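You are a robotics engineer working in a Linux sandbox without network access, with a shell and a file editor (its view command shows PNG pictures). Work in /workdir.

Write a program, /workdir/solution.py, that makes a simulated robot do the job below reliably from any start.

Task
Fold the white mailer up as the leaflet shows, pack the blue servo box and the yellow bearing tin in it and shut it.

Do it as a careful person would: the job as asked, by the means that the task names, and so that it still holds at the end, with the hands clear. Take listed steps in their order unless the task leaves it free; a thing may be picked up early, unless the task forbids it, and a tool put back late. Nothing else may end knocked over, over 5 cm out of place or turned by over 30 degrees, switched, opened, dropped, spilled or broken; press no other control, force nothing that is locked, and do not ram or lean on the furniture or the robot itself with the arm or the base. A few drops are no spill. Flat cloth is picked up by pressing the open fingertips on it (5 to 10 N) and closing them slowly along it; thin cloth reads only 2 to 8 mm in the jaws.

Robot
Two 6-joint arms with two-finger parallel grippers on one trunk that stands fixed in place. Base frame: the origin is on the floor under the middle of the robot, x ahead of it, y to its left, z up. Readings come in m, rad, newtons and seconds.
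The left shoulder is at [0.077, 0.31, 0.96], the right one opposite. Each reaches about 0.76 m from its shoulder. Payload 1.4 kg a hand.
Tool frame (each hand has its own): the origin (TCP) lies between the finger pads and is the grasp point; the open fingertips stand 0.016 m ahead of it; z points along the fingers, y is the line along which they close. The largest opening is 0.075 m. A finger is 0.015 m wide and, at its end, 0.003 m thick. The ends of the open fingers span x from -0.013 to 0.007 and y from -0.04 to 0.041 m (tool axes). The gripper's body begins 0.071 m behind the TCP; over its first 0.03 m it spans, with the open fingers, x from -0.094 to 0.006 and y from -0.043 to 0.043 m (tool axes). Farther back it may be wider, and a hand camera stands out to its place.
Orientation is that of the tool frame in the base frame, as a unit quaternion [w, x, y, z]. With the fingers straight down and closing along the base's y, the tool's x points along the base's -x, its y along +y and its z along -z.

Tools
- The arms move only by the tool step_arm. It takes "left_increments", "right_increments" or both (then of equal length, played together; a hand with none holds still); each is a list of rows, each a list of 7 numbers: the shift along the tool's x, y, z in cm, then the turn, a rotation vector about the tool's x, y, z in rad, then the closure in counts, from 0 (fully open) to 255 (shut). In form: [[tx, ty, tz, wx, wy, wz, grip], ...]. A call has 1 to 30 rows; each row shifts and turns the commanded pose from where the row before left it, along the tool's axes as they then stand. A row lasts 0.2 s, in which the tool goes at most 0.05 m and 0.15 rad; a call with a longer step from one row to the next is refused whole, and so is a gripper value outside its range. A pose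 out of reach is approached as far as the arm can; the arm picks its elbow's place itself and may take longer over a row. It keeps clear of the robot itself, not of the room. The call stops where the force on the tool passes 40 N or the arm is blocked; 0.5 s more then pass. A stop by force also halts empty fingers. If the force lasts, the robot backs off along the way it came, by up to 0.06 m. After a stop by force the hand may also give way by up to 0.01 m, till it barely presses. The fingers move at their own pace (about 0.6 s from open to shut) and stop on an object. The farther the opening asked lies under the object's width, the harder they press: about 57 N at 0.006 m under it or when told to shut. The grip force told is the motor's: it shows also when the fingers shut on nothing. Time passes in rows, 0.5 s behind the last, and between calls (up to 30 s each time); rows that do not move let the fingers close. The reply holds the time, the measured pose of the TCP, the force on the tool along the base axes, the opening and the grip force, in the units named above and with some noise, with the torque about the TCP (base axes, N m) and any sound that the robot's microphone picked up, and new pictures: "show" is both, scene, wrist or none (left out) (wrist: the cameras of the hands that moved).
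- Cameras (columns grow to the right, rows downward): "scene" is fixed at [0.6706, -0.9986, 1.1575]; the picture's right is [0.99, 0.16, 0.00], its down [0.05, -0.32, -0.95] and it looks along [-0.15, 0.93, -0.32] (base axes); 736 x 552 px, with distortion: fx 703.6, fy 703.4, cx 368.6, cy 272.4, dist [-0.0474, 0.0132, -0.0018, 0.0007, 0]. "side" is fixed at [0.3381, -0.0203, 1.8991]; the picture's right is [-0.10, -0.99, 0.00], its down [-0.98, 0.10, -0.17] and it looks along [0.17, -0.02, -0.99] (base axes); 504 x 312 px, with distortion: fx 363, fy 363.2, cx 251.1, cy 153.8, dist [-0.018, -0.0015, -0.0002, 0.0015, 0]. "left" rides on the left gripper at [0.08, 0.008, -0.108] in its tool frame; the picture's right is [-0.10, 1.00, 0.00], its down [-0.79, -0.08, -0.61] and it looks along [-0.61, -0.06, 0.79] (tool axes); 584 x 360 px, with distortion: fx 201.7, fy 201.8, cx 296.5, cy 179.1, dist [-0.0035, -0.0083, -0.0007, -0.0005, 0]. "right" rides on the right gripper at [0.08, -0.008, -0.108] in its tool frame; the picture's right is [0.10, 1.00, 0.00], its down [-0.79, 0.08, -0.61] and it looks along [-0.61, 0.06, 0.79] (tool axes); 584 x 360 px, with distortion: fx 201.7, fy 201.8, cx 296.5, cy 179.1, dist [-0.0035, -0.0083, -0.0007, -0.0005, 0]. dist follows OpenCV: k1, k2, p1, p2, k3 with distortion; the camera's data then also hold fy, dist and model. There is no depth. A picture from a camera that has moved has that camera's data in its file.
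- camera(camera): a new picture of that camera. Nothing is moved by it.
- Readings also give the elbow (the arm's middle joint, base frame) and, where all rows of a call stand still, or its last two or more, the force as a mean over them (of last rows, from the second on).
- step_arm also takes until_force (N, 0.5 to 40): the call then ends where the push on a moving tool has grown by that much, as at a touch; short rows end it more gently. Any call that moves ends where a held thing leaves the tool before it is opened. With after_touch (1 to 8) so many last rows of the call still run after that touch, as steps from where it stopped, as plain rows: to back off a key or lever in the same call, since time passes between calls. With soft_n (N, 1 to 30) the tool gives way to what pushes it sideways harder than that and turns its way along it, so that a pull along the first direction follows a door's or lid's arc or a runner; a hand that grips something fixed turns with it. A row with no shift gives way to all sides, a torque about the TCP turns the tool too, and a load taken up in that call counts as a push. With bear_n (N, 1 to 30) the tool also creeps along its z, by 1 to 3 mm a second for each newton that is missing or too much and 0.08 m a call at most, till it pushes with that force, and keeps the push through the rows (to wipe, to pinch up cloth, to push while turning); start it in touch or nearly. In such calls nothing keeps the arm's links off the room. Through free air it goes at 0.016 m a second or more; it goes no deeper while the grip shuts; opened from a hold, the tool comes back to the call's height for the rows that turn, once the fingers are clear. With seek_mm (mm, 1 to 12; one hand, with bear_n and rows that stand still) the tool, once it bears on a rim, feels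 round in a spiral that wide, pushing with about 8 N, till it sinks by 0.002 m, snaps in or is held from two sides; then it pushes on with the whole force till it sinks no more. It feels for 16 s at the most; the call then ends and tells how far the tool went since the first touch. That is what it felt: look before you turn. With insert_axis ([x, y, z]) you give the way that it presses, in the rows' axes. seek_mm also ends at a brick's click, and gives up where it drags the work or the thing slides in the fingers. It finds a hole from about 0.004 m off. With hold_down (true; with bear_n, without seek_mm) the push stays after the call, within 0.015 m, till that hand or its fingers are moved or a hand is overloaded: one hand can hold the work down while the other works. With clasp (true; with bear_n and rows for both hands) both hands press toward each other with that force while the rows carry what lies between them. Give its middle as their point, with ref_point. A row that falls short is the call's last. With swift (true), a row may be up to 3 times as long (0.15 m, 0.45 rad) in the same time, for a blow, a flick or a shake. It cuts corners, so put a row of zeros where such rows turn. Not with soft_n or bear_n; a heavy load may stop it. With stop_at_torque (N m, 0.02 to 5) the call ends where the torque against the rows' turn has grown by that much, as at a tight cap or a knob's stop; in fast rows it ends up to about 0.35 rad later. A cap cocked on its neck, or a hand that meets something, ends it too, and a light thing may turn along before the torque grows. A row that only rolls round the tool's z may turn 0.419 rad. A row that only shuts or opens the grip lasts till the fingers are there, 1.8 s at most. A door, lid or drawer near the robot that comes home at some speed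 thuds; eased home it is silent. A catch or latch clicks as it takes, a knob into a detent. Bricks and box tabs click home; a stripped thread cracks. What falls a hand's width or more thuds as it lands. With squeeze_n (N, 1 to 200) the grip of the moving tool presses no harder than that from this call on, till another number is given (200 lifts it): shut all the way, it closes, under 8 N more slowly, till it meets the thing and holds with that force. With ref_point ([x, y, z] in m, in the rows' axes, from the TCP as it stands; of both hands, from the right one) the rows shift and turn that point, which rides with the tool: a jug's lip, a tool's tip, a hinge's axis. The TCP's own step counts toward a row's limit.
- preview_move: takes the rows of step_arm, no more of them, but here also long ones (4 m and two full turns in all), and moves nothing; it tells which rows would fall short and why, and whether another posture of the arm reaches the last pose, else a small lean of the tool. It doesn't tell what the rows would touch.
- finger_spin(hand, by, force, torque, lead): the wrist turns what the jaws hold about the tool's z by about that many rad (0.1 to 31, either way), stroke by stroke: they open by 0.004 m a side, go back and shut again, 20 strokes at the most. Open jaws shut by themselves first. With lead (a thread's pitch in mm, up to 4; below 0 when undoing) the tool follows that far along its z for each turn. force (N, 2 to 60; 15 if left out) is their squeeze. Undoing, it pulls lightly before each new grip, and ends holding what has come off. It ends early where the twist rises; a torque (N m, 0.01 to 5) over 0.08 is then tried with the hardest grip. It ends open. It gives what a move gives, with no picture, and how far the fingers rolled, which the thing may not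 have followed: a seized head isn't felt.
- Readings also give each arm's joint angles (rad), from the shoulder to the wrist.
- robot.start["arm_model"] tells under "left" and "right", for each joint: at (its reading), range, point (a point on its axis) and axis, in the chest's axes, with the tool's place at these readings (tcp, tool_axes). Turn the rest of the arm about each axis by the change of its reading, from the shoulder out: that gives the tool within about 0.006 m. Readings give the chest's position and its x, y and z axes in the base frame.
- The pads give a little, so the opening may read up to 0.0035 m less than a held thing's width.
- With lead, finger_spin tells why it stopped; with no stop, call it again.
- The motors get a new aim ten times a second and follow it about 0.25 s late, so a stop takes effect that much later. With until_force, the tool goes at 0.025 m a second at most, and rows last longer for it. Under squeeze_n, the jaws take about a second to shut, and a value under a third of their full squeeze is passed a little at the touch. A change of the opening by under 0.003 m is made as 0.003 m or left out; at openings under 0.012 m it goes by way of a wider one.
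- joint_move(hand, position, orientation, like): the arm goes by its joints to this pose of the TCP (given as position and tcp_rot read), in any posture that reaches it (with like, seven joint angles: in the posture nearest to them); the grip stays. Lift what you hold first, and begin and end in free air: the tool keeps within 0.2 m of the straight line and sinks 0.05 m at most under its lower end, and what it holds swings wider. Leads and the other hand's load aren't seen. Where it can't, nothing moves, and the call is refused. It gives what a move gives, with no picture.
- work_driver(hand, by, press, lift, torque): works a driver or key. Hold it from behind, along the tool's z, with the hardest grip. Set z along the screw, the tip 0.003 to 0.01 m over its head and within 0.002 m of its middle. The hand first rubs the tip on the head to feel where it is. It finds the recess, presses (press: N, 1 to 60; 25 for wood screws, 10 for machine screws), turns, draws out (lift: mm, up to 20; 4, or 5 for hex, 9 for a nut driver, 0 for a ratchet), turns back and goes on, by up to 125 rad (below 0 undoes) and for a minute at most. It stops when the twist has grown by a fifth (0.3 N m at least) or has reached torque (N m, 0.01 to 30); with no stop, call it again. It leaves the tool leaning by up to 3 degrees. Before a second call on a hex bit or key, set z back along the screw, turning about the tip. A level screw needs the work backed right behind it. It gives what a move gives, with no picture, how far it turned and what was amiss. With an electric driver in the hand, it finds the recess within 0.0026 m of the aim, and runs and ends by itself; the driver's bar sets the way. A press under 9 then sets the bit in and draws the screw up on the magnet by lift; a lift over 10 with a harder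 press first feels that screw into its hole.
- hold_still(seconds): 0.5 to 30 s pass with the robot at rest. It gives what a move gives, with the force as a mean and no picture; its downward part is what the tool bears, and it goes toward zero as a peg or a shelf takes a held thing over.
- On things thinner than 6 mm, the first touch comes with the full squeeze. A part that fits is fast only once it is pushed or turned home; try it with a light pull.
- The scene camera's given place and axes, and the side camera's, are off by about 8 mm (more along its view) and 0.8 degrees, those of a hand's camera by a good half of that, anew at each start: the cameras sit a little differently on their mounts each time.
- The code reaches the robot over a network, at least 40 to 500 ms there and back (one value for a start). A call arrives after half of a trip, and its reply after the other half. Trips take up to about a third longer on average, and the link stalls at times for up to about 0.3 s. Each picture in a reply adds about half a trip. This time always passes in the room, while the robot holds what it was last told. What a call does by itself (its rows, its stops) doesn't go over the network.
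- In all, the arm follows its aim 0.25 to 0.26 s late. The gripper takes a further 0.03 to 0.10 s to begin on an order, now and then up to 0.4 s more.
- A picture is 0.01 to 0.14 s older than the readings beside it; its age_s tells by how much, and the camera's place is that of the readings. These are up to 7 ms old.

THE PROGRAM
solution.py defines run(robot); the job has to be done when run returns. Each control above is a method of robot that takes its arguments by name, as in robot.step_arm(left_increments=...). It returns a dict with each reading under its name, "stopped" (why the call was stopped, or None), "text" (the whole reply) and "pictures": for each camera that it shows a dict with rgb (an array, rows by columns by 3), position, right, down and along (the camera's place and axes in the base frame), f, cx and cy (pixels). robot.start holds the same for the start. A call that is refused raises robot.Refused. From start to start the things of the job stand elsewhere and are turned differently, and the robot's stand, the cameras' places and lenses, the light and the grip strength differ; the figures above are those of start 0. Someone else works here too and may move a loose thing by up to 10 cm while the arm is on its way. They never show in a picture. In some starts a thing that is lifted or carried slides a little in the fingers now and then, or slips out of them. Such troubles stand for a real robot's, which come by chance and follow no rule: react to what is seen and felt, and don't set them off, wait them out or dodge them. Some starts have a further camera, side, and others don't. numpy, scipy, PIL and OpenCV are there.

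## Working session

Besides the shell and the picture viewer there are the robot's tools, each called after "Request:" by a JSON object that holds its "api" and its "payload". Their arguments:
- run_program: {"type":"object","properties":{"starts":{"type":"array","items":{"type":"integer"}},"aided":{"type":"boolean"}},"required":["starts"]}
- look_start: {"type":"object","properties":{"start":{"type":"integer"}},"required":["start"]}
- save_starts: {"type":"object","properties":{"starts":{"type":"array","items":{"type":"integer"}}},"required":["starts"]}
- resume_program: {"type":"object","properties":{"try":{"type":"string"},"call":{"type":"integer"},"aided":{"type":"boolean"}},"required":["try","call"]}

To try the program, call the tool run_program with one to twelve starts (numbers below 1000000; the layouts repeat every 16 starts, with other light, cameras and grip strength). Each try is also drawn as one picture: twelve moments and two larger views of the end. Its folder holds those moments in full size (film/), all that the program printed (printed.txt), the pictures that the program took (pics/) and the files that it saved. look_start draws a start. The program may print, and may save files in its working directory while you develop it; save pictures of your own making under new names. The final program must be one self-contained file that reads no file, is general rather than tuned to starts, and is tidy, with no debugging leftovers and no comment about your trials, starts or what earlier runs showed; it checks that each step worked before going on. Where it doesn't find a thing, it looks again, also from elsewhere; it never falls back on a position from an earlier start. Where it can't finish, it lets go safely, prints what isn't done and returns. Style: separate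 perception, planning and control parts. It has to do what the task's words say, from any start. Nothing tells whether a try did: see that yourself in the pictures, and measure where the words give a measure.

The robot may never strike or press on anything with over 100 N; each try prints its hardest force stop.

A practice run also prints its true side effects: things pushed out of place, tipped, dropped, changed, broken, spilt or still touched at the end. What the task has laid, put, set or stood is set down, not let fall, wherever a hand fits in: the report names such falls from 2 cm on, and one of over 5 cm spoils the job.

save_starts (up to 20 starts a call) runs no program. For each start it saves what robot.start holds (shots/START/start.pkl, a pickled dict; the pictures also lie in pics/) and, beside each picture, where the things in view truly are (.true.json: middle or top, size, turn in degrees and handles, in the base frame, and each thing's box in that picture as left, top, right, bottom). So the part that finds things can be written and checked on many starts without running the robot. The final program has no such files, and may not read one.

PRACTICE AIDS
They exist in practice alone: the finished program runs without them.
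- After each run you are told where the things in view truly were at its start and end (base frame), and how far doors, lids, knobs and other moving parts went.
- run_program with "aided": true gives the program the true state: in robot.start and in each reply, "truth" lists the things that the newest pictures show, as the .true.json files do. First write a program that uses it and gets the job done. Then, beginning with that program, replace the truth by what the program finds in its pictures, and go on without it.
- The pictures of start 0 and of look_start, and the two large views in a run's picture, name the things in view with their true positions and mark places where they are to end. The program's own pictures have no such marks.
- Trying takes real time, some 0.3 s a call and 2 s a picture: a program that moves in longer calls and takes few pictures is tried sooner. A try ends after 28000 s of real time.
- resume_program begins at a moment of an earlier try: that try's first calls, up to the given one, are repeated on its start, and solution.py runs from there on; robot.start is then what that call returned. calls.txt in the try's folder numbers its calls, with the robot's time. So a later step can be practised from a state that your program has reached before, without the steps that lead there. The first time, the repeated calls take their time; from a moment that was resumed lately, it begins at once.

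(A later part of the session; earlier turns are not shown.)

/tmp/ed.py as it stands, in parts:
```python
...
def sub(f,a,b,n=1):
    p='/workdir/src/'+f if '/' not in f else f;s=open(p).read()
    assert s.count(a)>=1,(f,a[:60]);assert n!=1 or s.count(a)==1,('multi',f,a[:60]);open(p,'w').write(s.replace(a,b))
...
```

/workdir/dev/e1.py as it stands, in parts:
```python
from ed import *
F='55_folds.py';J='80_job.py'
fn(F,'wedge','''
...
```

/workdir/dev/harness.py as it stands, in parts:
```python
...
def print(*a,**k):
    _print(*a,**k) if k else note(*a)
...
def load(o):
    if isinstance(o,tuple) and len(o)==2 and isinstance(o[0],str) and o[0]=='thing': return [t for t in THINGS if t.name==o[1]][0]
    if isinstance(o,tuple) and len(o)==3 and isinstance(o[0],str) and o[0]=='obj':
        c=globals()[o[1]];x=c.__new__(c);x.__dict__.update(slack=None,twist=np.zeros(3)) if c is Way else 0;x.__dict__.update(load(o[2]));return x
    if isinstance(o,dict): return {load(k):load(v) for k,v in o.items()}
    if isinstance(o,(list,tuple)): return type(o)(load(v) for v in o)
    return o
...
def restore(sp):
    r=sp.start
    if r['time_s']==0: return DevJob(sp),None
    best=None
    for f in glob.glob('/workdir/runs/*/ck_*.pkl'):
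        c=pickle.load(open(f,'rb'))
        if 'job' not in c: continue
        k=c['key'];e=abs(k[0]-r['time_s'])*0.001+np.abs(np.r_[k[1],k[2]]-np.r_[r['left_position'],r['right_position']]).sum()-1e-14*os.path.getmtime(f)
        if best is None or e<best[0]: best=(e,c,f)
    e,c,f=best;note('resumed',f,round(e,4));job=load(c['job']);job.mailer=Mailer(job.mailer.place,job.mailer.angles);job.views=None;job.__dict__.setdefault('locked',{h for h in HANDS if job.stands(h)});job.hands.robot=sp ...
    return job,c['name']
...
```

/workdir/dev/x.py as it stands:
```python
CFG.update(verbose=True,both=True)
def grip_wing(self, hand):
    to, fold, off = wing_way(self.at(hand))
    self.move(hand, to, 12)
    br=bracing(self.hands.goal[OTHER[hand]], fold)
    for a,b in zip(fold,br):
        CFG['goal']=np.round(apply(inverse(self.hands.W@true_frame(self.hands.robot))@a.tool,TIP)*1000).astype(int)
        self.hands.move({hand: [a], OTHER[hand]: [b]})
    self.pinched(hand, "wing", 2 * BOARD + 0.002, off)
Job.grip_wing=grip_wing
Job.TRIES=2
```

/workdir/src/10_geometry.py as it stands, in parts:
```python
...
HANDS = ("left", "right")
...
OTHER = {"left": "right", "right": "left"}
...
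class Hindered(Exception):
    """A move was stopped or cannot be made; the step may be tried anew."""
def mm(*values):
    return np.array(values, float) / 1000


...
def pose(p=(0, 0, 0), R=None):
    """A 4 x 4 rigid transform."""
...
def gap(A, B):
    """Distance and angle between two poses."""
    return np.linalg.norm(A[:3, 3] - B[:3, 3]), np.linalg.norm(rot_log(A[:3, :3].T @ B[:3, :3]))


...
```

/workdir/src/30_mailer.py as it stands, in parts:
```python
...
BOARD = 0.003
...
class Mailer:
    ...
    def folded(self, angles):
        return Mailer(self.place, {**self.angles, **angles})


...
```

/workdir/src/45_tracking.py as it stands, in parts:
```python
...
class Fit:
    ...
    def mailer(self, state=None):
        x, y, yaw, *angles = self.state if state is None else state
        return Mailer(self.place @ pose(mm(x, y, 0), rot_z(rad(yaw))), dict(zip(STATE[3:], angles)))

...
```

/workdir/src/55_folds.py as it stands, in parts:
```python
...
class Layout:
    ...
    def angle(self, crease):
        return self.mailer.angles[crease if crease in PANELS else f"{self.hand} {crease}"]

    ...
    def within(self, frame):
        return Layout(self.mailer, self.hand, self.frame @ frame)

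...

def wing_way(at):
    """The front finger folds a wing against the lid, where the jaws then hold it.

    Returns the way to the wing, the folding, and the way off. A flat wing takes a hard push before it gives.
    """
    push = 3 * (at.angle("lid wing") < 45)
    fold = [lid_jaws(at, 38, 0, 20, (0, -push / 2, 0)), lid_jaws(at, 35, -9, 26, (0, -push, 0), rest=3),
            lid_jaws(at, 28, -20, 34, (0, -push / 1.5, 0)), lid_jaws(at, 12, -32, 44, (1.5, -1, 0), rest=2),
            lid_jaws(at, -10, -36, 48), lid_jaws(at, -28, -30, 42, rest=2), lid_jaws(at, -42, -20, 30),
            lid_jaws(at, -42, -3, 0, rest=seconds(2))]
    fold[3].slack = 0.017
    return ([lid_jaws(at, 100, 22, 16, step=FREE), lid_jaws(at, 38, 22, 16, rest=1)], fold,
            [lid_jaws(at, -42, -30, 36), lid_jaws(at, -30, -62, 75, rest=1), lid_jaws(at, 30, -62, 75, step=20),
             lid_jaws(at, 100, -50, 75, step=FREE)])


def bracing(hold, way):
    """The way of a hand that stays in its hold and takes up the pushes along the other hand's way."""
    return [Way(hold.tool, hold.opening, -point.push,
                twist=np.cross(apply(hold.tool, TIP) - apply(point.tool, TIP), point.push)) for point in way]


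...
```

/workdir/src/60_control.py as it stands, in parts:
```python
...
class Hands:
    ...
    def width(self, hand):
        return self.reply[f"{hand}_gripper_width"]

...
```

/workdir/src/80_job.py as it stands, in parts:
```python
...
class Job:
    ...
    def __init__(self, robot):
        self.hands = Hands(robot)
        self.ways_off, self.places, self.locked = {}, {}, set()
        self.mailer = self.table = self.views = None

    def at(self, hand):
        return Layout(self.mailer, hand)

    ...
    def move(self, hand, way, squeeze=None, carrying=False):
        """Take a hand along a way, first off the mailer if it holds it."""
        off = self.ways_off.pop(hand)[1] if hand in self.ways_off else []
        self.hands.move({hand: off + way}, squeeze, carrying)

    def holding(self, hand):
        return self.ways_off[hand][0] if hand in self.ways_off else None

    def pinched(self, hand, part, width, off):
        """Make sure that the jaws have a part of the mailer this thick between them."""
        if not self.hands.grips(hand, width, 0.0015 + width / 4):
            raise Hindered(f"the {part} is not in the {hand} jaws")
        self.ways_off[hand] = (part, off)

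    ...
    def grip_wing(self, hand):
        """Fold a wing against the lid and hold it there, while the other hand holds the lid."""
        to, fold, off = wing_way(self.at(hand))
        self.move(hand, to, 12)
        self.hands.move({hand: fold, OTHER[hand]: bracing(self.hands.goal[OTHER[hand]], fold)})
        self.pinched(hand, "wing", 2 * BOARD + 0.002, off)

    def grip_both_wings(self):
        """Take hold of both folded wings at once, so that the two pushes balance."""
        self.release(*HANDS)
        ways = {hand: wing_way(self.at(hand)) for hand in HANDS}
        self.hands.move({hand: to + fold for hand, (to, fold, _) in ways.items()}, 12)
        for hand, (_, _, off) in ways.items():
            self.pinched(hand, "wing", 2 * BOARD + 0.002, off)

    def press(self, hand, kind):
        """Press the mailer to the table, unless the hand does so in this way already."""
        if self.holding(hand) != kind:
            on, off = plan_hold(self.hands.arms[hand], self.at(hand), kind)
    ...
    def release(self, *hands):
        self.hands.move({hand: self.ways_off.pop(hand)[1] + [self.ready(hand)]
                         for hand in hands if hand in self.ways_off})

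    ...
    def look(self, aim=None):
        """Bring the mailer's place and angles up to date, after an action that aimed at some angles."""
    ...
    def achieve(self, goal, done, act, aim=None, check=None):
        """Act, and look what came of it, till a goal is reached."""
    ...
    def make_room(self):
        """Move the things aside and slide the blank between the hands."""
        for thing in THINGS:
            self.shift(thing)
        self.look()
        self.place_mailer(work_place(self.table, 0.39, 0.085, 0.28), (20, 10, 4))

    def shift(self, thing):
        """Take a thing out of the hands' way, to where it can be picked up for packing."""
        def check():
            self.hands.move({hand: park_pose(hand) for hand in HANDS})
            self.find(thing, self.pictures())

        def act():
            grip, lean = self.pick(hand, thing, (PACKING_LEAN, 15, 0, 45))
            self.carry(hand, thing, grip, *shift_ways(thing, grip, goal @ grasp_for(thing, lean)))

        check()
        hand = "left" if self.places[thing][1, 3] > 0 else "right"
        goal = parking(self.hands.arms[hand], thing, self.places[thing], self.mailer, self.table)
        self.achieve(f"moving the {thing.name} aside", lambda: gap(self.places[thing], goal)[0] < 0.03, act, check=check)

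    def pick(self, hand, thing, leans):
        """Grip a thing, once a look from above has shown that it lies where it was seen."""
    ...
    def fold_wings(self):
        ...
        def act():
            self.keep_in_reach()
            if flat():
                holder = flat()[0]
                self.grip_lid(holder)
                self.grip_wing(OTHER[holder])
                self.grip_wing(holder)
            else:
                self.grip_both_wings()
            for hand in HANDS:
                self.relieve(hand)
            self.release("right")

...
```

```bash
cd /workdir/dev; cat ed.py; cat > e_.py <<'EOF'
from ed import *
sub('80_job.py','''        self.ways_off, self.places, self.locked = {}, {}, set()
''','''        self.ways_off, self.places, self.locked = {}, {}, set()
        self.wing_offset = dict.fromkeys(HANDS, 0)
''')
sub('80_job.py','''        """Fold a wing against the lid and hold it there, while the other hand holds the lid."""
        to, fold, off = wing_way(self.at(hand))
        self.move(hand, to, 12)
        self.hands.move({hand: fold, OTHER[hand]: bracing(self.hands.goal[OTHER[hand]], fold)})
        self.pinched(hand, "wing", 2 * BOARD + 0.002, off)
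''','''        """Fold a wing against the lid and hold it there, while the other hand holds the lid.

        A finger that passes too far in front slips off the wing's edge and leaves the lid alone in the jaws;
        one too far behind slips over the crease and leaves nothing. The next try makes up for either.
        """
        if not self.holding(OTHER[hand]):
            raise Hindered("the lid is not held")
        to, fold, off = wing_way(self.at(hand), self.wing_offset[hand])
        self.move(hand, to, 12)
        self.hands.move({hand: fold, OTHER[hand]: bracing(self.hands.goal[OTHER[hand]], fold)})
        try:
            self.pinched(hand, "wing", 2 * BOARD + 0.002, off)
        except Hindered:
            change = 6 if self.hands.width(hand) > 0.001 else -5
            self.wing_offset[hand] = np.clip(self.wing_offset[hand] + change, -10, 12)
            raise
''')
sub('80_job.py','''ways = {hand: wing_way(self.at(hand)) for hand in HANDS}''','''ways = {hand: wing_way(self.at(hand), self.wing_offset[hand]) for hand in HANDS}''')
sub('80_job.py','''                self.grip_wing(OTHER[holder])
                self.grip_wing(holder)
''','''                self.grip_wing(OTHER[holder])
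                self.release(holder)
                self.look({f"{OTHER[holder]} lid wing": 172})
                self.grip_wing(holder)
''')
sub('55_folds.py','''def wing_way(at):
    """The front finger folds a wing against the lid, where the jaws then hold it.
''','''def wing_way(at, offset):
    """The front finger folds a wing against the lid, where the jaws then hold it; all offset mm farther back.
''')
sub('55_folds.py','''    push = 3 * (at.angle("lid wing") < 45)
''','''    at, push = at.within(pose(mm(0, offset, 0))), 3 * (at.angle("lid wing") < 45)
''')
sub('80_job.py','''        self.achieve(f"moving the {thing.name} aside", lambda: gap(self.places[thing], goal)[0] < 0.03, act, check=check)
''','''        self.achieve(f"moving the {thing.name} aside", lambda: gap(self.places[thing], goal)[0] < 0.03, act,
                     check=check)
''')
EOF
python3 e_.py; cd ..; sed -i "s/job.views=None;job.__dict__.setdefault('locked'/job.views=None;job.__dict__.setdefault('wing_offset',dict.fromkeys(HANDS,0));job.__dict__.setdefault('locked'/" dev/harness.py; echo "CFG.update(verbose=True,both=True)" > dev/x.py; dev/mk dev/x.py; sed -n 150,235p src/45_tracking.py
```

```text
import re,sys
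def sub(f,a,b,n=1):
    p='/workdir/src/'+f if '/' not in f else f;s=open(p).read()
    assert s.count(a)>=1,(f,a[:60]);assert n!=1 or s.count(a)==1,('multi',f,a[:60]);open(p,'w').write(s.replace(a,b))
def fn(f,name,new):
    "replace a top-level def/class or a method"
    p='/workdir/src/'+f if '/' not in f else f;s=open(p).read()
    m=re.search(r'^( *)(def|class) '+name+r'\b',s,re.M);ind=m[1];i=m.start()
    e=re.compile(r'\n+(?= {0,%d}\S)'%len(ind)).search(s,m.end());j=e.start() if e else len(s.rstrip('\n'))
    new=new.strip('\n')
    open(p,'w').write(s[:i]+new+s[j:] if new else s[:i]+s[(e.end() if e else len(s)):])
    """The evidence of all pictures for each shift of a mailer; and its mean along the outer edges."""
    poses = np.array(list(mailer.poses().values()))
    scores, outer = zip(*(picture.weigh(poses, coarse, shifts) for picture in evidence))
    return sum(scores), np.concatenate(outer).sum() / (sum(map(len, outer)) + 30)


# A state is the shift (mm) and turn (degrees) from a guess's place, and the angles.
STATE = ["x", "y", "yaw", *Mailer(None).angles]
RANGES = {"tilt": (0, 85), "front wall": (0, 135), "back wall": (0, 140), "lid": (-15, 95), "tuck flap": (-10, 110),
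          "front ear": (-50, 130), "back ear": (-50, 130), "lid wing": (-20, 175),
          "outer wall": (0, 95), "wall top": (0, 90), "inner wall": (0, 100)}
LOW, HIGH = np.array([RANGES.get(re.sub("^left |^right ", "", name), (-np.inf, np.inf)) for name in STATE]).T
JOINT_MOVES = [{"y": 1, "back wall": 0.5}, {"y": 1, "back wall": 0.5, "front wall": -1}, {"back wall": 1, "tilt": 1},
               {"back wall": 1, "lid": -1.5}, {"lid": 1, "tuck flap": -2},
               *[{f"{hand} outer wall": 1, f"{hand} {crease}": -1} for hand in HANDS for crease in SIDE_CREASES[1:]]]
MOVES = np.array([[move.get(name, 0) for name in STATE]
                  for move in [*({name: 0.3 if name == "yaw" else 1} for name in STATE), *JOINT_MOVES]])


class Fit:
    """The state of the mailer near a guess that the pictures bear out best.

    Each angle may lie about its spread off the guess, and stays if that is zero.
    """

    def __init__(self, evidence, guess, spreads):
        self.evidence, self.place = evidence, guess.place
        self.guess = self.state = np.array([guess.angles.get(name, 0) for name in STATE])
        self.spreads = np.array([spreads.get(name, 10) for name in STATE])

    def mailer(self, state=None):
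        x, y, yaw, *angles = self.state if state is None else state
        return Mailer(self.place @ pose(mm(x, y, 0), rot_z(rad(yaw))), dict(zip(STATE[3:], angles)))

    def score(self, coarse, state=None):
        off = ((self.state if state is None else state) - self.guess) / np.maximum(self.spreads, 1)
        return weigh(self.evidence, self.mailer(state), coarse)[0][0] - 12 * np.log1p(off[3:]**2).sum()

    def quality(self):
        return weigh(self.evidence, self.mailer())[1]

    def slide(self, shifts, turns):
        """Take the best place on a grid of shifts (mm) and turns (degrees)."""
        shifts, mailer = np.array([mm(x, y, 0) for x in shifts for y in shifts]), self.mailer()
        turned = [Mailer(self.place @ pose(R=rot_z(rad(turn))), mailer.angles) for turn in turns]
        scores = np.array([weigh(self.evidence, mailer, True, shifts)[0] for mailer in turned])
        turn, shift = np.unravel_index(scores.argmax(), scores.shape)
        self.place = pose(shifts[shift]) @ turned[turn].place

    def scan(self, coarse, offsets, moves, least_spread=1):
        """Take the best state along one move after the other."""
        for move in moves:
            if self.spreads[move != 0].min() >= least_spread:
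                tries = self.state + offsets[:, None] * move
                tries = tries[((tries >= np.minimum(LOW, self.state)) & (tries <= np.maximum(HIGH, self.state))).all(1)]
                self.state = max(tries, key=lambda state: self.score(coarse, state))

    def search(self, shifts, turns):
        self.slide(shifts, turns)
        self.scan(True, spaced(120, 5), MOVES[~MOVES[:, :3].any(1)], least_spread=7)
        self.slide(spaced(12, 3), spaced(3, 1.5))
        self.scan(True, spaced(30, 6), MOVES[~MOVES[:, :3].any(1)])
        for coarse, reach, step in ((True, 9, 3), (False, 8, 2), (False, 2, 1), (False, 0.7, 0.7)):
            self.scan(coarse, spaced(reach, step), MOVES)
        return self


def track(views, before, aim, fixed=()):
    """The mailer as it is now, or None. It was as before, and an action may have brought some angles to an aim."""
    evidence, after = [Evidence(view) for view in views], before.folded(aim)
    spreads = {name: 0 if name in fixed else 4 + abs(after.angles[name] - angle) / 2
               for name, angle in before.angles.items()}
    for hand in HANDS:
        # The wall's top is too narrow to tell its two creases apart.
        top, inner = f"{hand} wall top", f"{hand} inner wall"
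        if top not in aim or inner not in aim:
            spreads[inner if top in aim else top] = 0
    guesses, fits = [before, after] if max(spreads.values()) > 9 else [after], []
    for shifts, turns in ((spaced(36, 4), spaced(9, 3)), (spaced(130, 6.5), spaced(180, 5))):
        fits += [Fit(evidence, guess, spreads).search(shifts, turns) for guess in guesses]
        fit = max(fits, key=lambda fit: fit.score(True) + fit.score(False))
        if fit.quality() > 0.19:
            break
    return fit.mailer() if fit.quality() > 0.12 else None
```

Request:
{"api": "resume_program", "payload": {"try": "134_start50", "call": 341, "aided": true}}

```text
start 50: the program ran to its end; ended at 1301 s after 42 calls; force stops 0; side effects: none; picture: runs/136_start50/film.png
truly, at the start (base frame, m): white mailer middle [0.41, 0.05, 0.741], turned -77.0 degrees; blue servo box middle [0.467, 0.336, 0.75], turned -33.0 degrees; white mailer inside top [0.414, 0.051, 0.743], turned -77.0 degrees; yellow bearing tin middle [0.488, -0.346, 0.748], turned 44.0 degrees; white mailer right front ear middle [0.354, -0.086, 0.741], turned to -0.0 degrees (shut 90.0, open 0.0); white mailer right inner wall middle [0.453, -0.138, 0.741], turned to 0.0 degrees (shut 90.0, open 0.0); white mailer right wall top middle [0.445, -0.107, 0.741], turned to 0.0 degrees (shut 90.0, open 0.0); white mailer right outer wall middle [0.438, -0.075, 0.741], turned to -0.0 degrees (shut 90.0, open 0.0); white mailer left front ear middle [0.301, 0.148, 0.741], turned to -0.0 degrees (shut 90.0, open 0.0); white mailer left outer wall middle [0.381, 0.175, 0.741], turned to -0.0 degrees (shut 90.0, open 0.0); white mailer front wall middle [0.326, 0.031, 0.741], turned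 to 0.0 degrees (shut 90.0, open 0.0); white mailer left wall top middle [0.374, 0.207, 0.741], turned to 0.0 degrees (shut 90.0, open 0.0); white mailer left inner wall middle [0.367, 0.238, 0.741], turned to 0.0 degrees (shut 90.0, open 0.0); white mailer right back ear middle [0.519, -0.048, 0.741], turned to 0.0 degrees (shut 90.0, open 0.0); white mailer left back ear middle [0.466, 0.186, 0.741], turned to 0.0 degrees (shut 90.0, open 0.0); white mailer back wall middle [0.494, 0.069, 0.741], turned to -0.0 degrees (shut 90.0, open 0.0)
truly, at the end (base frame, m): white mailer left wall top middle [0.425, 0.102, 0.8], turned to 93.1 degrees (shut 90.0, open 0.0); white mailer right wall top middle [0.429, -0.088, 0.8], turned to 93.3 degrees (shut 90.0, open 0.0); white mailer left outer wall middle [0.425, 0.106, 0.771], turned to 89.5 degrees (shut 90.0, open 0.0); white mailer right outer wall middle [0.429, -0.091, 0.771], turned to 89.5 degrees (shut 90.0, open 0.0); white mailer left inner wall middle [0.425, 0.099, 0.771], turned to 86.2 degrees (shut 90.0, open 0.0); white mailer right inner wall middle [0.429, -0.084, 0.771], turned to 86.0 degrees (shut 90.0, open 0.0); white mailer left lid wing middle [0.426, 0.089, 0.777], turned to 103.3 degrees (shut 90.0, open 0.0); white mailer right lid wing middle [0.429, -0.075, 0.777], turned to 103.3 degrees (shut 90.0, open 0.0); white mailer lid middle [0.427, 0.007, 0.798], turned to 91.4 degrees (shut 90.0, open 0.0); white mailer front wall middle [0.37, 0.006, 0.771], turned to 89.3 degrees (shut 90.0, open 0.0); white mailer back wall middle [0.483, 0.008, 0.771], turned to 91.0 degrees (shut 90.0, open 0.0); mailer leaflet middle [0.798, 0.054, 0.873], turned -92.0 degrees
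truly, parts that move: white mailer right front ear turns from 90 (shut) to 0 (open) degrees: -0 at the start, -0 to -0 on the way, -0 at the end; white mailer right inner wall turns from 90 (shut) to 0 (open) degrees: 0 at the start, 0 to 86 on the way, 86 at the end; white mailer right wall top turns from 90 (shut) to 0 (open) degrees: 0 at the start, 0 to 93.5 on the way, 93.3 at the end; white mailer right outer wall turns from 90 (shut) to 0 (open) degrees: -0 at the start, -0 to 89.5 on the way, 89.5 at the end; white mailer left front ear turns from 90 (shut) to 0 (open) degrees: -0 at the start, -0 to -0 on the way, -0 at the end; white mailer left outer wall turns from 90 (shut) to 0 (open) degrees: -0 at the start, -0 to 90.4 on the way, 89.5 at the end; white mailer front wall turns from 90 (shut) to 0 (open) degrees: 0 at the start, 0 to 90 on the way, 89.3 at the end; white mailer left wall top turns from 90 (shut) to 0 (open) degrees: 0 at the start, 0 to 94.1 on the way, 93.1 at the end
```

```bash
cd /workdir; cat runs/136_start50/log.txt | cut -c1-200
```

```text
resumed /workdir/runs/134_start50/ck_pack.pkl 0.0006
 342 grip_lid l[-62  58 122] w2/54 F2 r[193 -21 139] w0/37 F2 LLW=3 @413,6,-89
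 345 crease_tuck l[-62  58 123] w2/54 F2 r[183  33 203] w30/0 F5 TF=37 @417,7,-88
 346 gather l[-62  58 123] w2/54 F2 r[194 -28 141] w0/41 F4  @417,7,-88
LOOK 349 [0] q0.19 TF=39 @405,0,-89
 350 grip_wing l[-61  57 123] w2/54 F2 r[130  88 120] w16/0 F4  @417,7,-88
 352 grip_wing l[-62  57 123] w2/54 F2 r[ 52  50 118] w8/20 F2 RLW=172 @419,8,-88
 353 release l[-183  -35  142] w0/41 F3 r[ 53  50 118] w7/13 F1 LLW=10 @423,11,-90
 354 gather l[-183  -35  142] w0/42 F3 r[ 53  50 118] w7/13 F2  @423,11,-90
LOOK 357 [1] q0.31 RLW=-20 @412,6,-91 ERR RLW:172>-20
 358 grip_wing l[-125   89  120] w16/0 F2 r[ 54  50 118] w7/13 F1  @423,12,-90
 360 grip_wing l[-51  56 121] w8/9 F1 r[ 52  50 118] w7/10 F2 LLW=172 @425,8,-89
 361 release l[-52  55 121] w8/8 F1 r[188 -28 140] w24/0 F3 RLW=104 @426,7,-89
 362 gather l[-52  55 121] w8/8 F1 r[188 -28 140] w0/0 F3  @426,7,-89
LOOK 365 [2] q0.16 LLW=174 RLW=110 @412,-0,-89
  #367 stopped in row 18 (right hand): the held thing left the tool; the commanded pose is now the measured one
 370 fold_tuck l[-52  51 120] w8/10 F6 r[ 30  38 150] w39/1 F6 L=4 TF=116 @426,7,-89
 371 fold_tuck l[-52  51 120] w8/10 F4 r[ 29  38 150] w39/2 F3  @426,7,-89
 372 release l[-188  -29  139] w21/0 F1 r[ 29  37 150] w40/3 F3 LLW=104 @426,7,-89
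 373 press l[-89 -27  66] w0/0 F21 r[ 29  37 150] w40/2 F6  @426,7,-89
 375 swing_lid l[-88 -28  66] w0/0 F21 r[ 28 -48  78] w58/0 F4 L=83 TF=96 @427,7,-89
 376 release l[-188  -33  140] w0/0 F2 r[ 28 -48  78] w58/0 F4  @427,7,-89
 377 close l[-188  -33  140] w0/0 F2 r[101 -53 134] w58/0 F5 L=91 TF=88 @427,7,-89
 378 gather l[-189  -32  140] w0/0 F1 r[193 -26 139] w0/31 F1  @427,7,-89
LOOK 382 [3] q0.34 L=90 TF=80 LLW=111 @415,2,-90
== shut call 383 t=1302
END FW=89 BW=91 L=91 TF=88 LFE=90 LBE=90 LLW=103 LOW=90 LWT=93 LIW=86 RFE=90 RBE=90 RLW=103 ROW=90 RWT=93 RIW=86 @427,7,-89 calls 383 real 373 from 06:16:23
```

```bash
cd /workdir/dev; cat > e_.py <<'EOF'
from ed import *
sub('80_job.py','''            self.wing_offset[hand] = np.clip(self.wing_offset[hand] + change, -10, 12)
            raise
''','''            self.wing_offset[hand] = np.clip(self.wing_offset[hand] + change, -10, 12)
            raise
        self.mailer = self.mailer.folded({f"{hand} lid wing": 172})
''')
sub('80_job.py','''                self.look({f"{OTHER[holder]} lid wing": 172})
''','''                self.look()
''')
EOF
python3 e_.py; cd ..; cat > dev/x.py <<'EOF'
CFG.update(verbose=True,both=True)
_ww=wing_way
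def wing_way(at,offset): return _ww(at,offset+{'right':7,'left':-13}[at.hand])
EOF
dev/mk dev/x.py
```

```text
(no output)
```

Request:
{"api": "resume_program", "payload": {"try": "134_start50", "call": 341, "aided": true}}

```text
start 50: the program ran to its end; ended at 1609 s after 124 calls; force stops 0; side effects: none; picture: runs/137_start50/film.png
truly, at the start (base frame, m): white mailer middle [0.41, 0.05, 0.741], turned -77.0 degrees; blue servo box middle [0.467, 0.336, 0.75], turned -33.0 degrees; white mailer inside top [0.414, 0.051, 0.743], turned -77.0 degrees; yellow bearing tin middle [0.488, -0.346, 0.748], turned 44.0 degrees; white mailer right front ear middle [0.354, -0.086, 0.741], turned to -0.0 degrees (shut 90.0, open 0.0); white mailer right inner wall middle [0.453, -0.138, 0.741], turned to 0.0 degrees (shut 90.0, open 0.0); white mailer right wall top middle [0.445, -0.107, 0.741], turned to 0.0 degrees (shut 90.0, open 0.0); white mailer right outer wall middle [0.438, -0.075, 0.741], turned to -0.0 degrees (shut 90.0, open 0.0); white mailer left front ear middle [0.301, 0.148, 0.741], turned to -0.0 degrees (shut 90.0, open 0.0); white mailer left outer wall middle [0.381, 0.175, 0.741], turned to -0.0 degrees (shut 90.0, open 0.0); white mailer front wall middle [0.326, 0.031, 0.741], turned to 0.0 degrees (shut 90.0, open 0.0); white mailer left wall top middle [0.374, 0.207, 0.741], turned to 0.0 degrees (shut 90.0, open 0.0); white mailer left inner wall middle [0.367, 0.238, 0.741], turned to 0.0 degrees (shut 90.0, open 0.0); white mailer right back ear middle [0.519, -0.048, 0.741], turned to 0.0 degrees (shut 90.0, open 0.0); white mailer left back ear middle [0.466, 0.186, 0.741], turned to 0.0 degrees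 (shut 90.0, open 0.0); white mailer back wall middle [0.494, 0.069, 0.741], turned to -0.0 degrees (shut 90.0, open 0.0)
truly, at the end (base frame, m): white mailer middle [0.459, 0.009, 0.741], turned -97.0 degrees; blue servo box middle [0.462, 0.052, 0.753], turned -10.0 degrees; white mailer inside top [0.463, 0.008, 0.743], turned -97.0 degrees; yellow bearing tin middle [0.434, -0.02, 0.751], turned 15.0 degrees; white mailer left lid wing middle [0.508, 0.098, 0.857], turned to 69.1 degrees (shut 90.0, open 0.0); white mailer right lid wing middle [0.485, -0.077, 0.857], turned to 103.6 degrees (shut 90.0, open 0.0); white mailer left wall top middle [0.471, 0.103, 0.8], turned to 92.7 degrees (shut 90.0, open 0.0); white mailer right wall top middle [0.447, -0.086, 0.8], turned to 93.0 degrees (shut 90.0, open 0.0); white mailer left outer wall middle [0.472, 0.106, 0.771], turned to 89.5 degrees (shut 90.0, open 0.0); white mailer right outer wall middle [0.447, -0.089, 0.771], turned to 89.5 degrees (shut 90.0, open 0.0); white mailer left inner wall middle [0.471, 0.099, 0.771], turned to 86.6 degrees (shut 90.0, open 0.0); white mailer right inner wall middle [0.448, -0.082, 0.771], turned to 86.3 degrees (shut 90.0, open 0.0); white mailer left back ear middle [0.503, 0.099, 0.77], turned to 89.5 degrees (shut 90.0, open 0.0); white mailer tuck flap middle [0.502, 0.003, 0.931], turned to 36.1 degrees (shut 90.0, open 0.0); white mailer lid middle [0.516, 0.002, 0.855], turned to -0.7 degrees (shut 90.0, open 0.0); white mailer front wall middle [0.403, 0.016, 0.771], turned to 90.0 degrees (shut 90.0, open 0.0)
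truly, parts that move: white mailer right front ear turns from 90 (shut) to 0 (open) degrees: -0 at the start, -0 to -0 on the way, -0 at the end; white mailer right inner wall turns from 90 (shut) to 0 (open) degrees: 0 at the start, 0 to 86.3 on the way, 86.3 at the end; white mailer right wall top turns from 90 (shut) to 0 (open) degrees: 0 at the start, 0 to 93.5 on the way, 93 at the end; white mailer right outer wall turns from 90 (shut) to 0 (open) degrees: -0 at the start, -0 to 89.5 on the way, 89.5 at the end; white mailer left front ear turns from 90 (shut) to 0 (open) degrees: -0 at the start, -0 to -0 on the way, -0 at the end; white mailer left outer wall turns from 90 (shut) to 0 (open) degrees: -0 at the start, -0 to 89.5 on the way, 89.5 at the end; white mailer front wall turns from 90 (shut) to 0 (open) degrees: 0 at the start, 0 to 90 on the way, 90 at the end; white mailer left wall top turns from 90 (shut) to 0 (open) degrees: 0 at the start, 0 to 93.3 on the way, 92.7 at the end
```

```bash
cd /workdir; cat runs/137_start50/log.txt | cut -c1-200
```

```text
resumed /workdir/runs/134_start50/ck_pack.pkl 0.0006
 342 grip_lid l[-63  58 122] w2/54 F2 r[192 -21 139] w0/37 F2 LLW=3 @413,5,-89
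 345 crease_tuck l[-62  58 122] w2/54 F1 r[184  33 203] w30/0 F1 TF=37 @417,7,-88
 346 gather l[-62  57 122] w2/53 F2 r[194 -27 141] w0/40 F1  @417,7,-88
LOOK 349 [0] q0.14 TF=48 @404,-2,-89 ERR TF:37>48
 350 grip_wing l[-62  58 123] w2/54 F1 r[130  95 118] w16/0 F5  @416,6,-88
 352 grip_wing l[-62  58 122] w2/54 F2 r[ 55  73 119] w0/31 F2 RLW=21 @409,8,-89
While folding the lid's wings: the wing is not in the right jaws.
 353 back_off l[-62  58 122] w2/54 F3 r[119  76 187] w0/31 F4  @409,8,-89
 354 back_off l[-186   61  120] w44/0 F6 r[118  74 187] w0/31 F1 LLW=10 @411,7,-89
 355 gather l[-186  -22  142] w0/42 F3 r[198 -16 140] w0/32 F3  @411,7,-89
LOOK 359 [1] q0.21 TF=42 RLW=27 @400,1,-90
 360 grip_lid l[-62  57 124] w2/54 F2 r[197 -17 140] w0/31 F2 LLW=3 @412,6,-89
 361 grip_wing l[-62  57 124] w2/54 F1 r[127  90 119] w16/0 F4  @412,6,-89
 363 grip_wing l[-60  57 125] w2/54 F1 r[ 54  49 117] w8/14 F3 RLW=172 @417,10,-88
 364 release l[-183  -33  142] w0/42 F2 r[ 54  50 117] w7/11 F3 LLW=11 @418,11,-90
 365 gather l[-183  -34  142] w0/42 F3 r[ 54  50 117] w7/10 F3  @418,11,-90
LOOK 368 [2] q0.27  @408,5,-91
 369 grip_wing l[-123   77  119] w16/0 F3 r[ 54  51 117] w7/11 F3  @418,11,-90
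 371 grip_wing l[-73  56 120] w3/23 F5 r[ 50  49 117] w8/15 F6 LLW=4 @424,-1,-89
While folding the lid's wings: the wing is not in the left jaws.
 372 back_off l[-124   50  188] w23/0 F2 r[ 52  49 117] w7/10 F2 LLW=20 @422,10,-91
 373 back_off l[-123   49  188] w23/0 F1 r[195  44 121] w75/0 F5 RLW=104 @423,11,-91
 374 gather l[-191  -31  144] w0/14 F2 r[194 -24 138] w0/0 F2  @423,11,-91
LOOK 378 [3] q0.20 LLW=23 RLW=104 @411,5,-91
 379 grip_lid l[-63  57 122] w2/54 F2 r[194 -24 139] w0/0 F1 LLW=3 @423,11,-91
 380 grip_wing l[-63  57 122] w2/54 F3 r[128  92 118] w16/0 F5  @423,11,-91
 382 grip_wing l[-62  56 123] w2/54 F4 r[ 51  48 118] w8/12 F5 RLW=172 @427,11,-90
 383 release l[-187  -36  142] w0/42 F3 r[ 50  50 118] w8/12 F1 LLW=15 @430,12,-92
 384 gather l[-187  -36  142] w0/42 F3 r[ 50  50 118] w8/12 F1  @430,12,-92
LOOK 387 [4] q0.27  @418,6,-93
 388 grip_wing l[-125   81  120] w16/0 F4 r[ 51  51 118] w8/11 F1  @430,13,-92
 390 grip_wing l[-64  54 123] w3/13 F3 r[ 47  47 118] w8/15 F4 LLW=4 @437,3,-91
While folding the lid's wings: the wing is not in the left jaws.
 391 back_off l[-122   50  192] w23/0 F3 r[ 48  49 118] w8/12 F2 LLW=15 @437,8,-93
 392 back_off l[-120   51  192] w23/0 F1 r[187  38 120] w75/0 F5 RLW=104 @438,9,-92
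 393 gather l[-193  -34  141] w0/7 F2 r[190 -31 139] w0/0 F2  @438,9,-92
LOOK 397 [5] q0.22 RLW=106 @425,2,-93
 398 grip_lid l[-63  55 122] w2/54 F3 r[190 -30 139] w0/0 F2 LLW=2 @437,9,-92
 399 grip_wing l[-63  56 122] w2/54 F2 r[129  90 118] w16/0 F3  @436,9,-92
 401 grip_wing l[-63  56 123] w2/54 F1 r[ 52  48 119] w8/20 F2 RLW=172 @440,8,-91
 402 release l[-185  -35  142] w0/40 F4 r[ 51  52 118] w7/18 F2 LLW=15 @442,10,-94
 403 gather l[-184  -35  142] w0/40 F3 r[ 51  52 118] w7/17 F2  @442,10,-94
LOOK 406 [6] q0.29  @431,3,-95
 407 grip_wing l[-122   87  119] w16/0 F5 r[ 51  51 119] w7/18 F3  @443,10,-94
 409 grip_wing l[-72  32 118] w0/41 F3 r[ 47  48 119] w7/18 F4 LLW=127 @463,-4,-98
While folding the lid's wings: the wing is not in the left jaws.
 410 back_off l[-120   35  183] w0/41 F3 r[ 49  48 119] w7/17 F2 LLW=69 @458,8,-98
 411 back_off l[-118   36  183] w0/42 F2 r[190  44 122] w75/0 F6 RLW=104 @459,9,-97
 412 gather l[-184  -49  142] w0/42 F4 r[196 -29 140] w0/0 F2  @459,9,-97
LOOK 416 [7] q0.19 LLW=68 RLW=107 @447,4,-97
While sliding the mailer into reach: the wings are in the way.
 417 back_off l[-231  -53  223] w0/42 F3 r[196 -29 140] w0/0 F2  @459,9,-97
 418 back_off l[-231  -53  223] w0/42 F2 r[246 -24 221] w0/0 F3  @459,9,-97
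 419 gather l[-189  -33  144] w0/42 F1 r[193 -30 139] w0/0 F1  @459,9,-97
LOOK 423 [8] q0.15  @447,4,-98
While sliding the mailer into reach: the wings are in the way.
 424 back_off l[-236  -31  227] w0/41 F1 r[193 -31 138] w0/0 F1  @459,9,-97
 425 back_off l[-236  -32  227] w0/42 F2 r[244 -29 221] w0/0 F2  @459,9,-97
 426 gather l[-188  -31  139] w0/42 F2 r[195 -30 139] w0/0 F2  @459,9,-97
LOOK 430 [9] q0.13  @447,3,-98
While sliding the mailer into reach: the wings are in the way.
 431 back_off l[-234  -29  221] w0/41 F1 r[195 -31 137] w0/0 F1  @459,9,-97
 432 back_off l[-235  -29  221] w0/42 F3 r[246 -27 218] w0/0 F2  @459,9,-97
 433 gather l[-188  -30  140] w0/42 F1 r[195 -29 141] w0/0 F1  @459,9,-97
LOOK 437 [10] q0.14  @446,4,-98
While sliding the mailer into reach: the wings are in the way.
 438 back_off l[-235  -29  225] w0/42 F7 r[195 -30 139] w0/0 F1  @459,9,-97
 439 back_off l[-235  -29  225] w0/42 F3 r[247 -27 222] w0/0 F2  @459,9,-97
 440 gather l[-191  -30  139] w0/41 F1 r[193 -29 140] w0/0 F2  @459,9,-97
LOOK 444 [11] q0.13  @446,4,-98
While sliding the mailer into reach: the wings are in the way.
 445 back_off l[-237  -29  223] w0/42 F9 r[193 -30 139] w0/0 F1  @459,9,-97
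 446 back_off l[-237  -29  223] w0/41 F5 r[244 -28 221] w0/0 F5  @459,9,-97
 447 gather l[-188  -31  141] w0/42 F3 r[194 -30 142] w0/0 F1  @459,9,-97
LOOK 451 [12] q0.14  @446,4,-98
While sliding the mailer into reach: the wings are in the way.
 452 back_off l[-234  -29  223] w0/42 F8 r[194 -31 141] w0/0 F1  @459,9,-97
 453 back_off l[-234  -29  223] w0/41 F4 r[245 -28 226] w0/0 F2  @459,9,-97
 454 gather l[-190  -30  140] w0/42 F1 r[194 -30 140] w0/0 F1  @459,9,-97
LOOK 458 [13] q0.14  @447,4,-98
While sliding the mailer into reach: the wings are in the way.
 459 back_off l[-236  -27  222] w0/41 F6 r[194 -32 139] w0/0 F1  @459,9,-97
 460 back_off l[-237  -27  222] w0/42 F5 r[244 -29 222] w0/0 F4  @459,9,-97
 461 gather l[-188  -31  140] w0/41 F3 r[193 -30 140] w0/0 F2  @459,9,-97
LOOK 465 [14] q0.15  @447,4,-97
n achieve
    raise Unfinished(goal)
<run_path>.Unfinished: sliding the mailer into reach

END FW=90 BW=90 TF=36 LFE=90 LBE=90 LLW=69 LOW=90 LWT=93 LIW=87 RFE=90 RBE=90 RLW=104 ROW=90 RWT=93 RIW=86 @459,9,-97 calls 465 real 873 from 06:23:57
```

```bash
cd /workdir; cat > /tmp/l.py <<'EOF'
import pickle,glob,numpy as np
for r in sorted(glob.glob('runs/13[2-7]_*')):
    try: L=pickle.load(open(r+'/lags.pkl','rb'))
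    except Exception as e: continue
    w=[l for l in L if l['tag']=='grip_wing' and abs(l['opening']-.044)<1e-4]
    print(r,*[f"{l['hand'][0]} back{-l['lack'][0]*1000:.0f} out{-l['lack'][1]*1000*(1 if l['hand']=='left' else -1):.0f} w{l['width']*1000:.0f} |" for l in w])
EOF
python3 /tmp/l.py
```

```text
runs/132_start35
runs/132_start36 r back-5 out-2 w44 | l back-1 out2 w44 |
runs/132_start37
runs/132_start38 r back-2 out0 w44 | l back-3 out-0 w44 |
runs/132_start39 r back-3 out2 w44 | l back2 out2 w44 |
runs/132_start40 r back-3 out-0 w44 | l back-1 out1 w44 |
runs/133_start41 r back-5 out-0 w44 | l back-6 out-0 w44 |
runs/133_start42 r back-0 out1 w44 | l back-4 out-1 w44 |
runs/133_start43 r back-2 out0 w44 | l back-1 out-1 w44 |
runs/133_start44 r back-1 out3 w44 | l back-4 out1 w44 |
runs/133_start51 r back-5 out-1 w44 | l back-3 out-1 w44 |
runs/133_start53 r back-2 out-0 w44 | l back-4 out0 w44 |
runs/134_start45 r back-2 out3 w44 | l back-3 out1 w44 |
runs/134_start46 r back-2 out-1 w44 | l back-4 out-0 w44 |
runs/134_start47 r back-1 out2 w45 | l back-3 out-1 w44 |
runs/134_start48 r back-3 out1 w45 | l back-2 out-2 w44 |
runs/134_start49 r back-4 out2 w44 | l back-5 out1 w44 |
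runs/134_start50 r back4 out7 w44 | r back1 out2 w44 | l back-1 out0 w44 | r back-2 out-1 w44 | l back1 out1 w44 | r back-1 out0 w44 | l back2 out2 w44 | r back-1 out-2 w44 | l back2 out0 w44 | r back-1 out0 w44 | l back2 out1 w45 | r back-1 out1 w44 | l back1 out1 w44 |
runs/135_start50 r back4 out5 w44 | l back-1 out-1 w44 |
runs/136_start50 r back4 out6 w44 | l back2 out-0 w44 |
runs/137_start50 r back6 out9 w44 | r back4 out4 w44 | l back-0 out-1 w44 | r back-3 out0 w44 | l back3 out-0 w44 | r back-1 out1 w44 | l back0 out-2 w44 |
```

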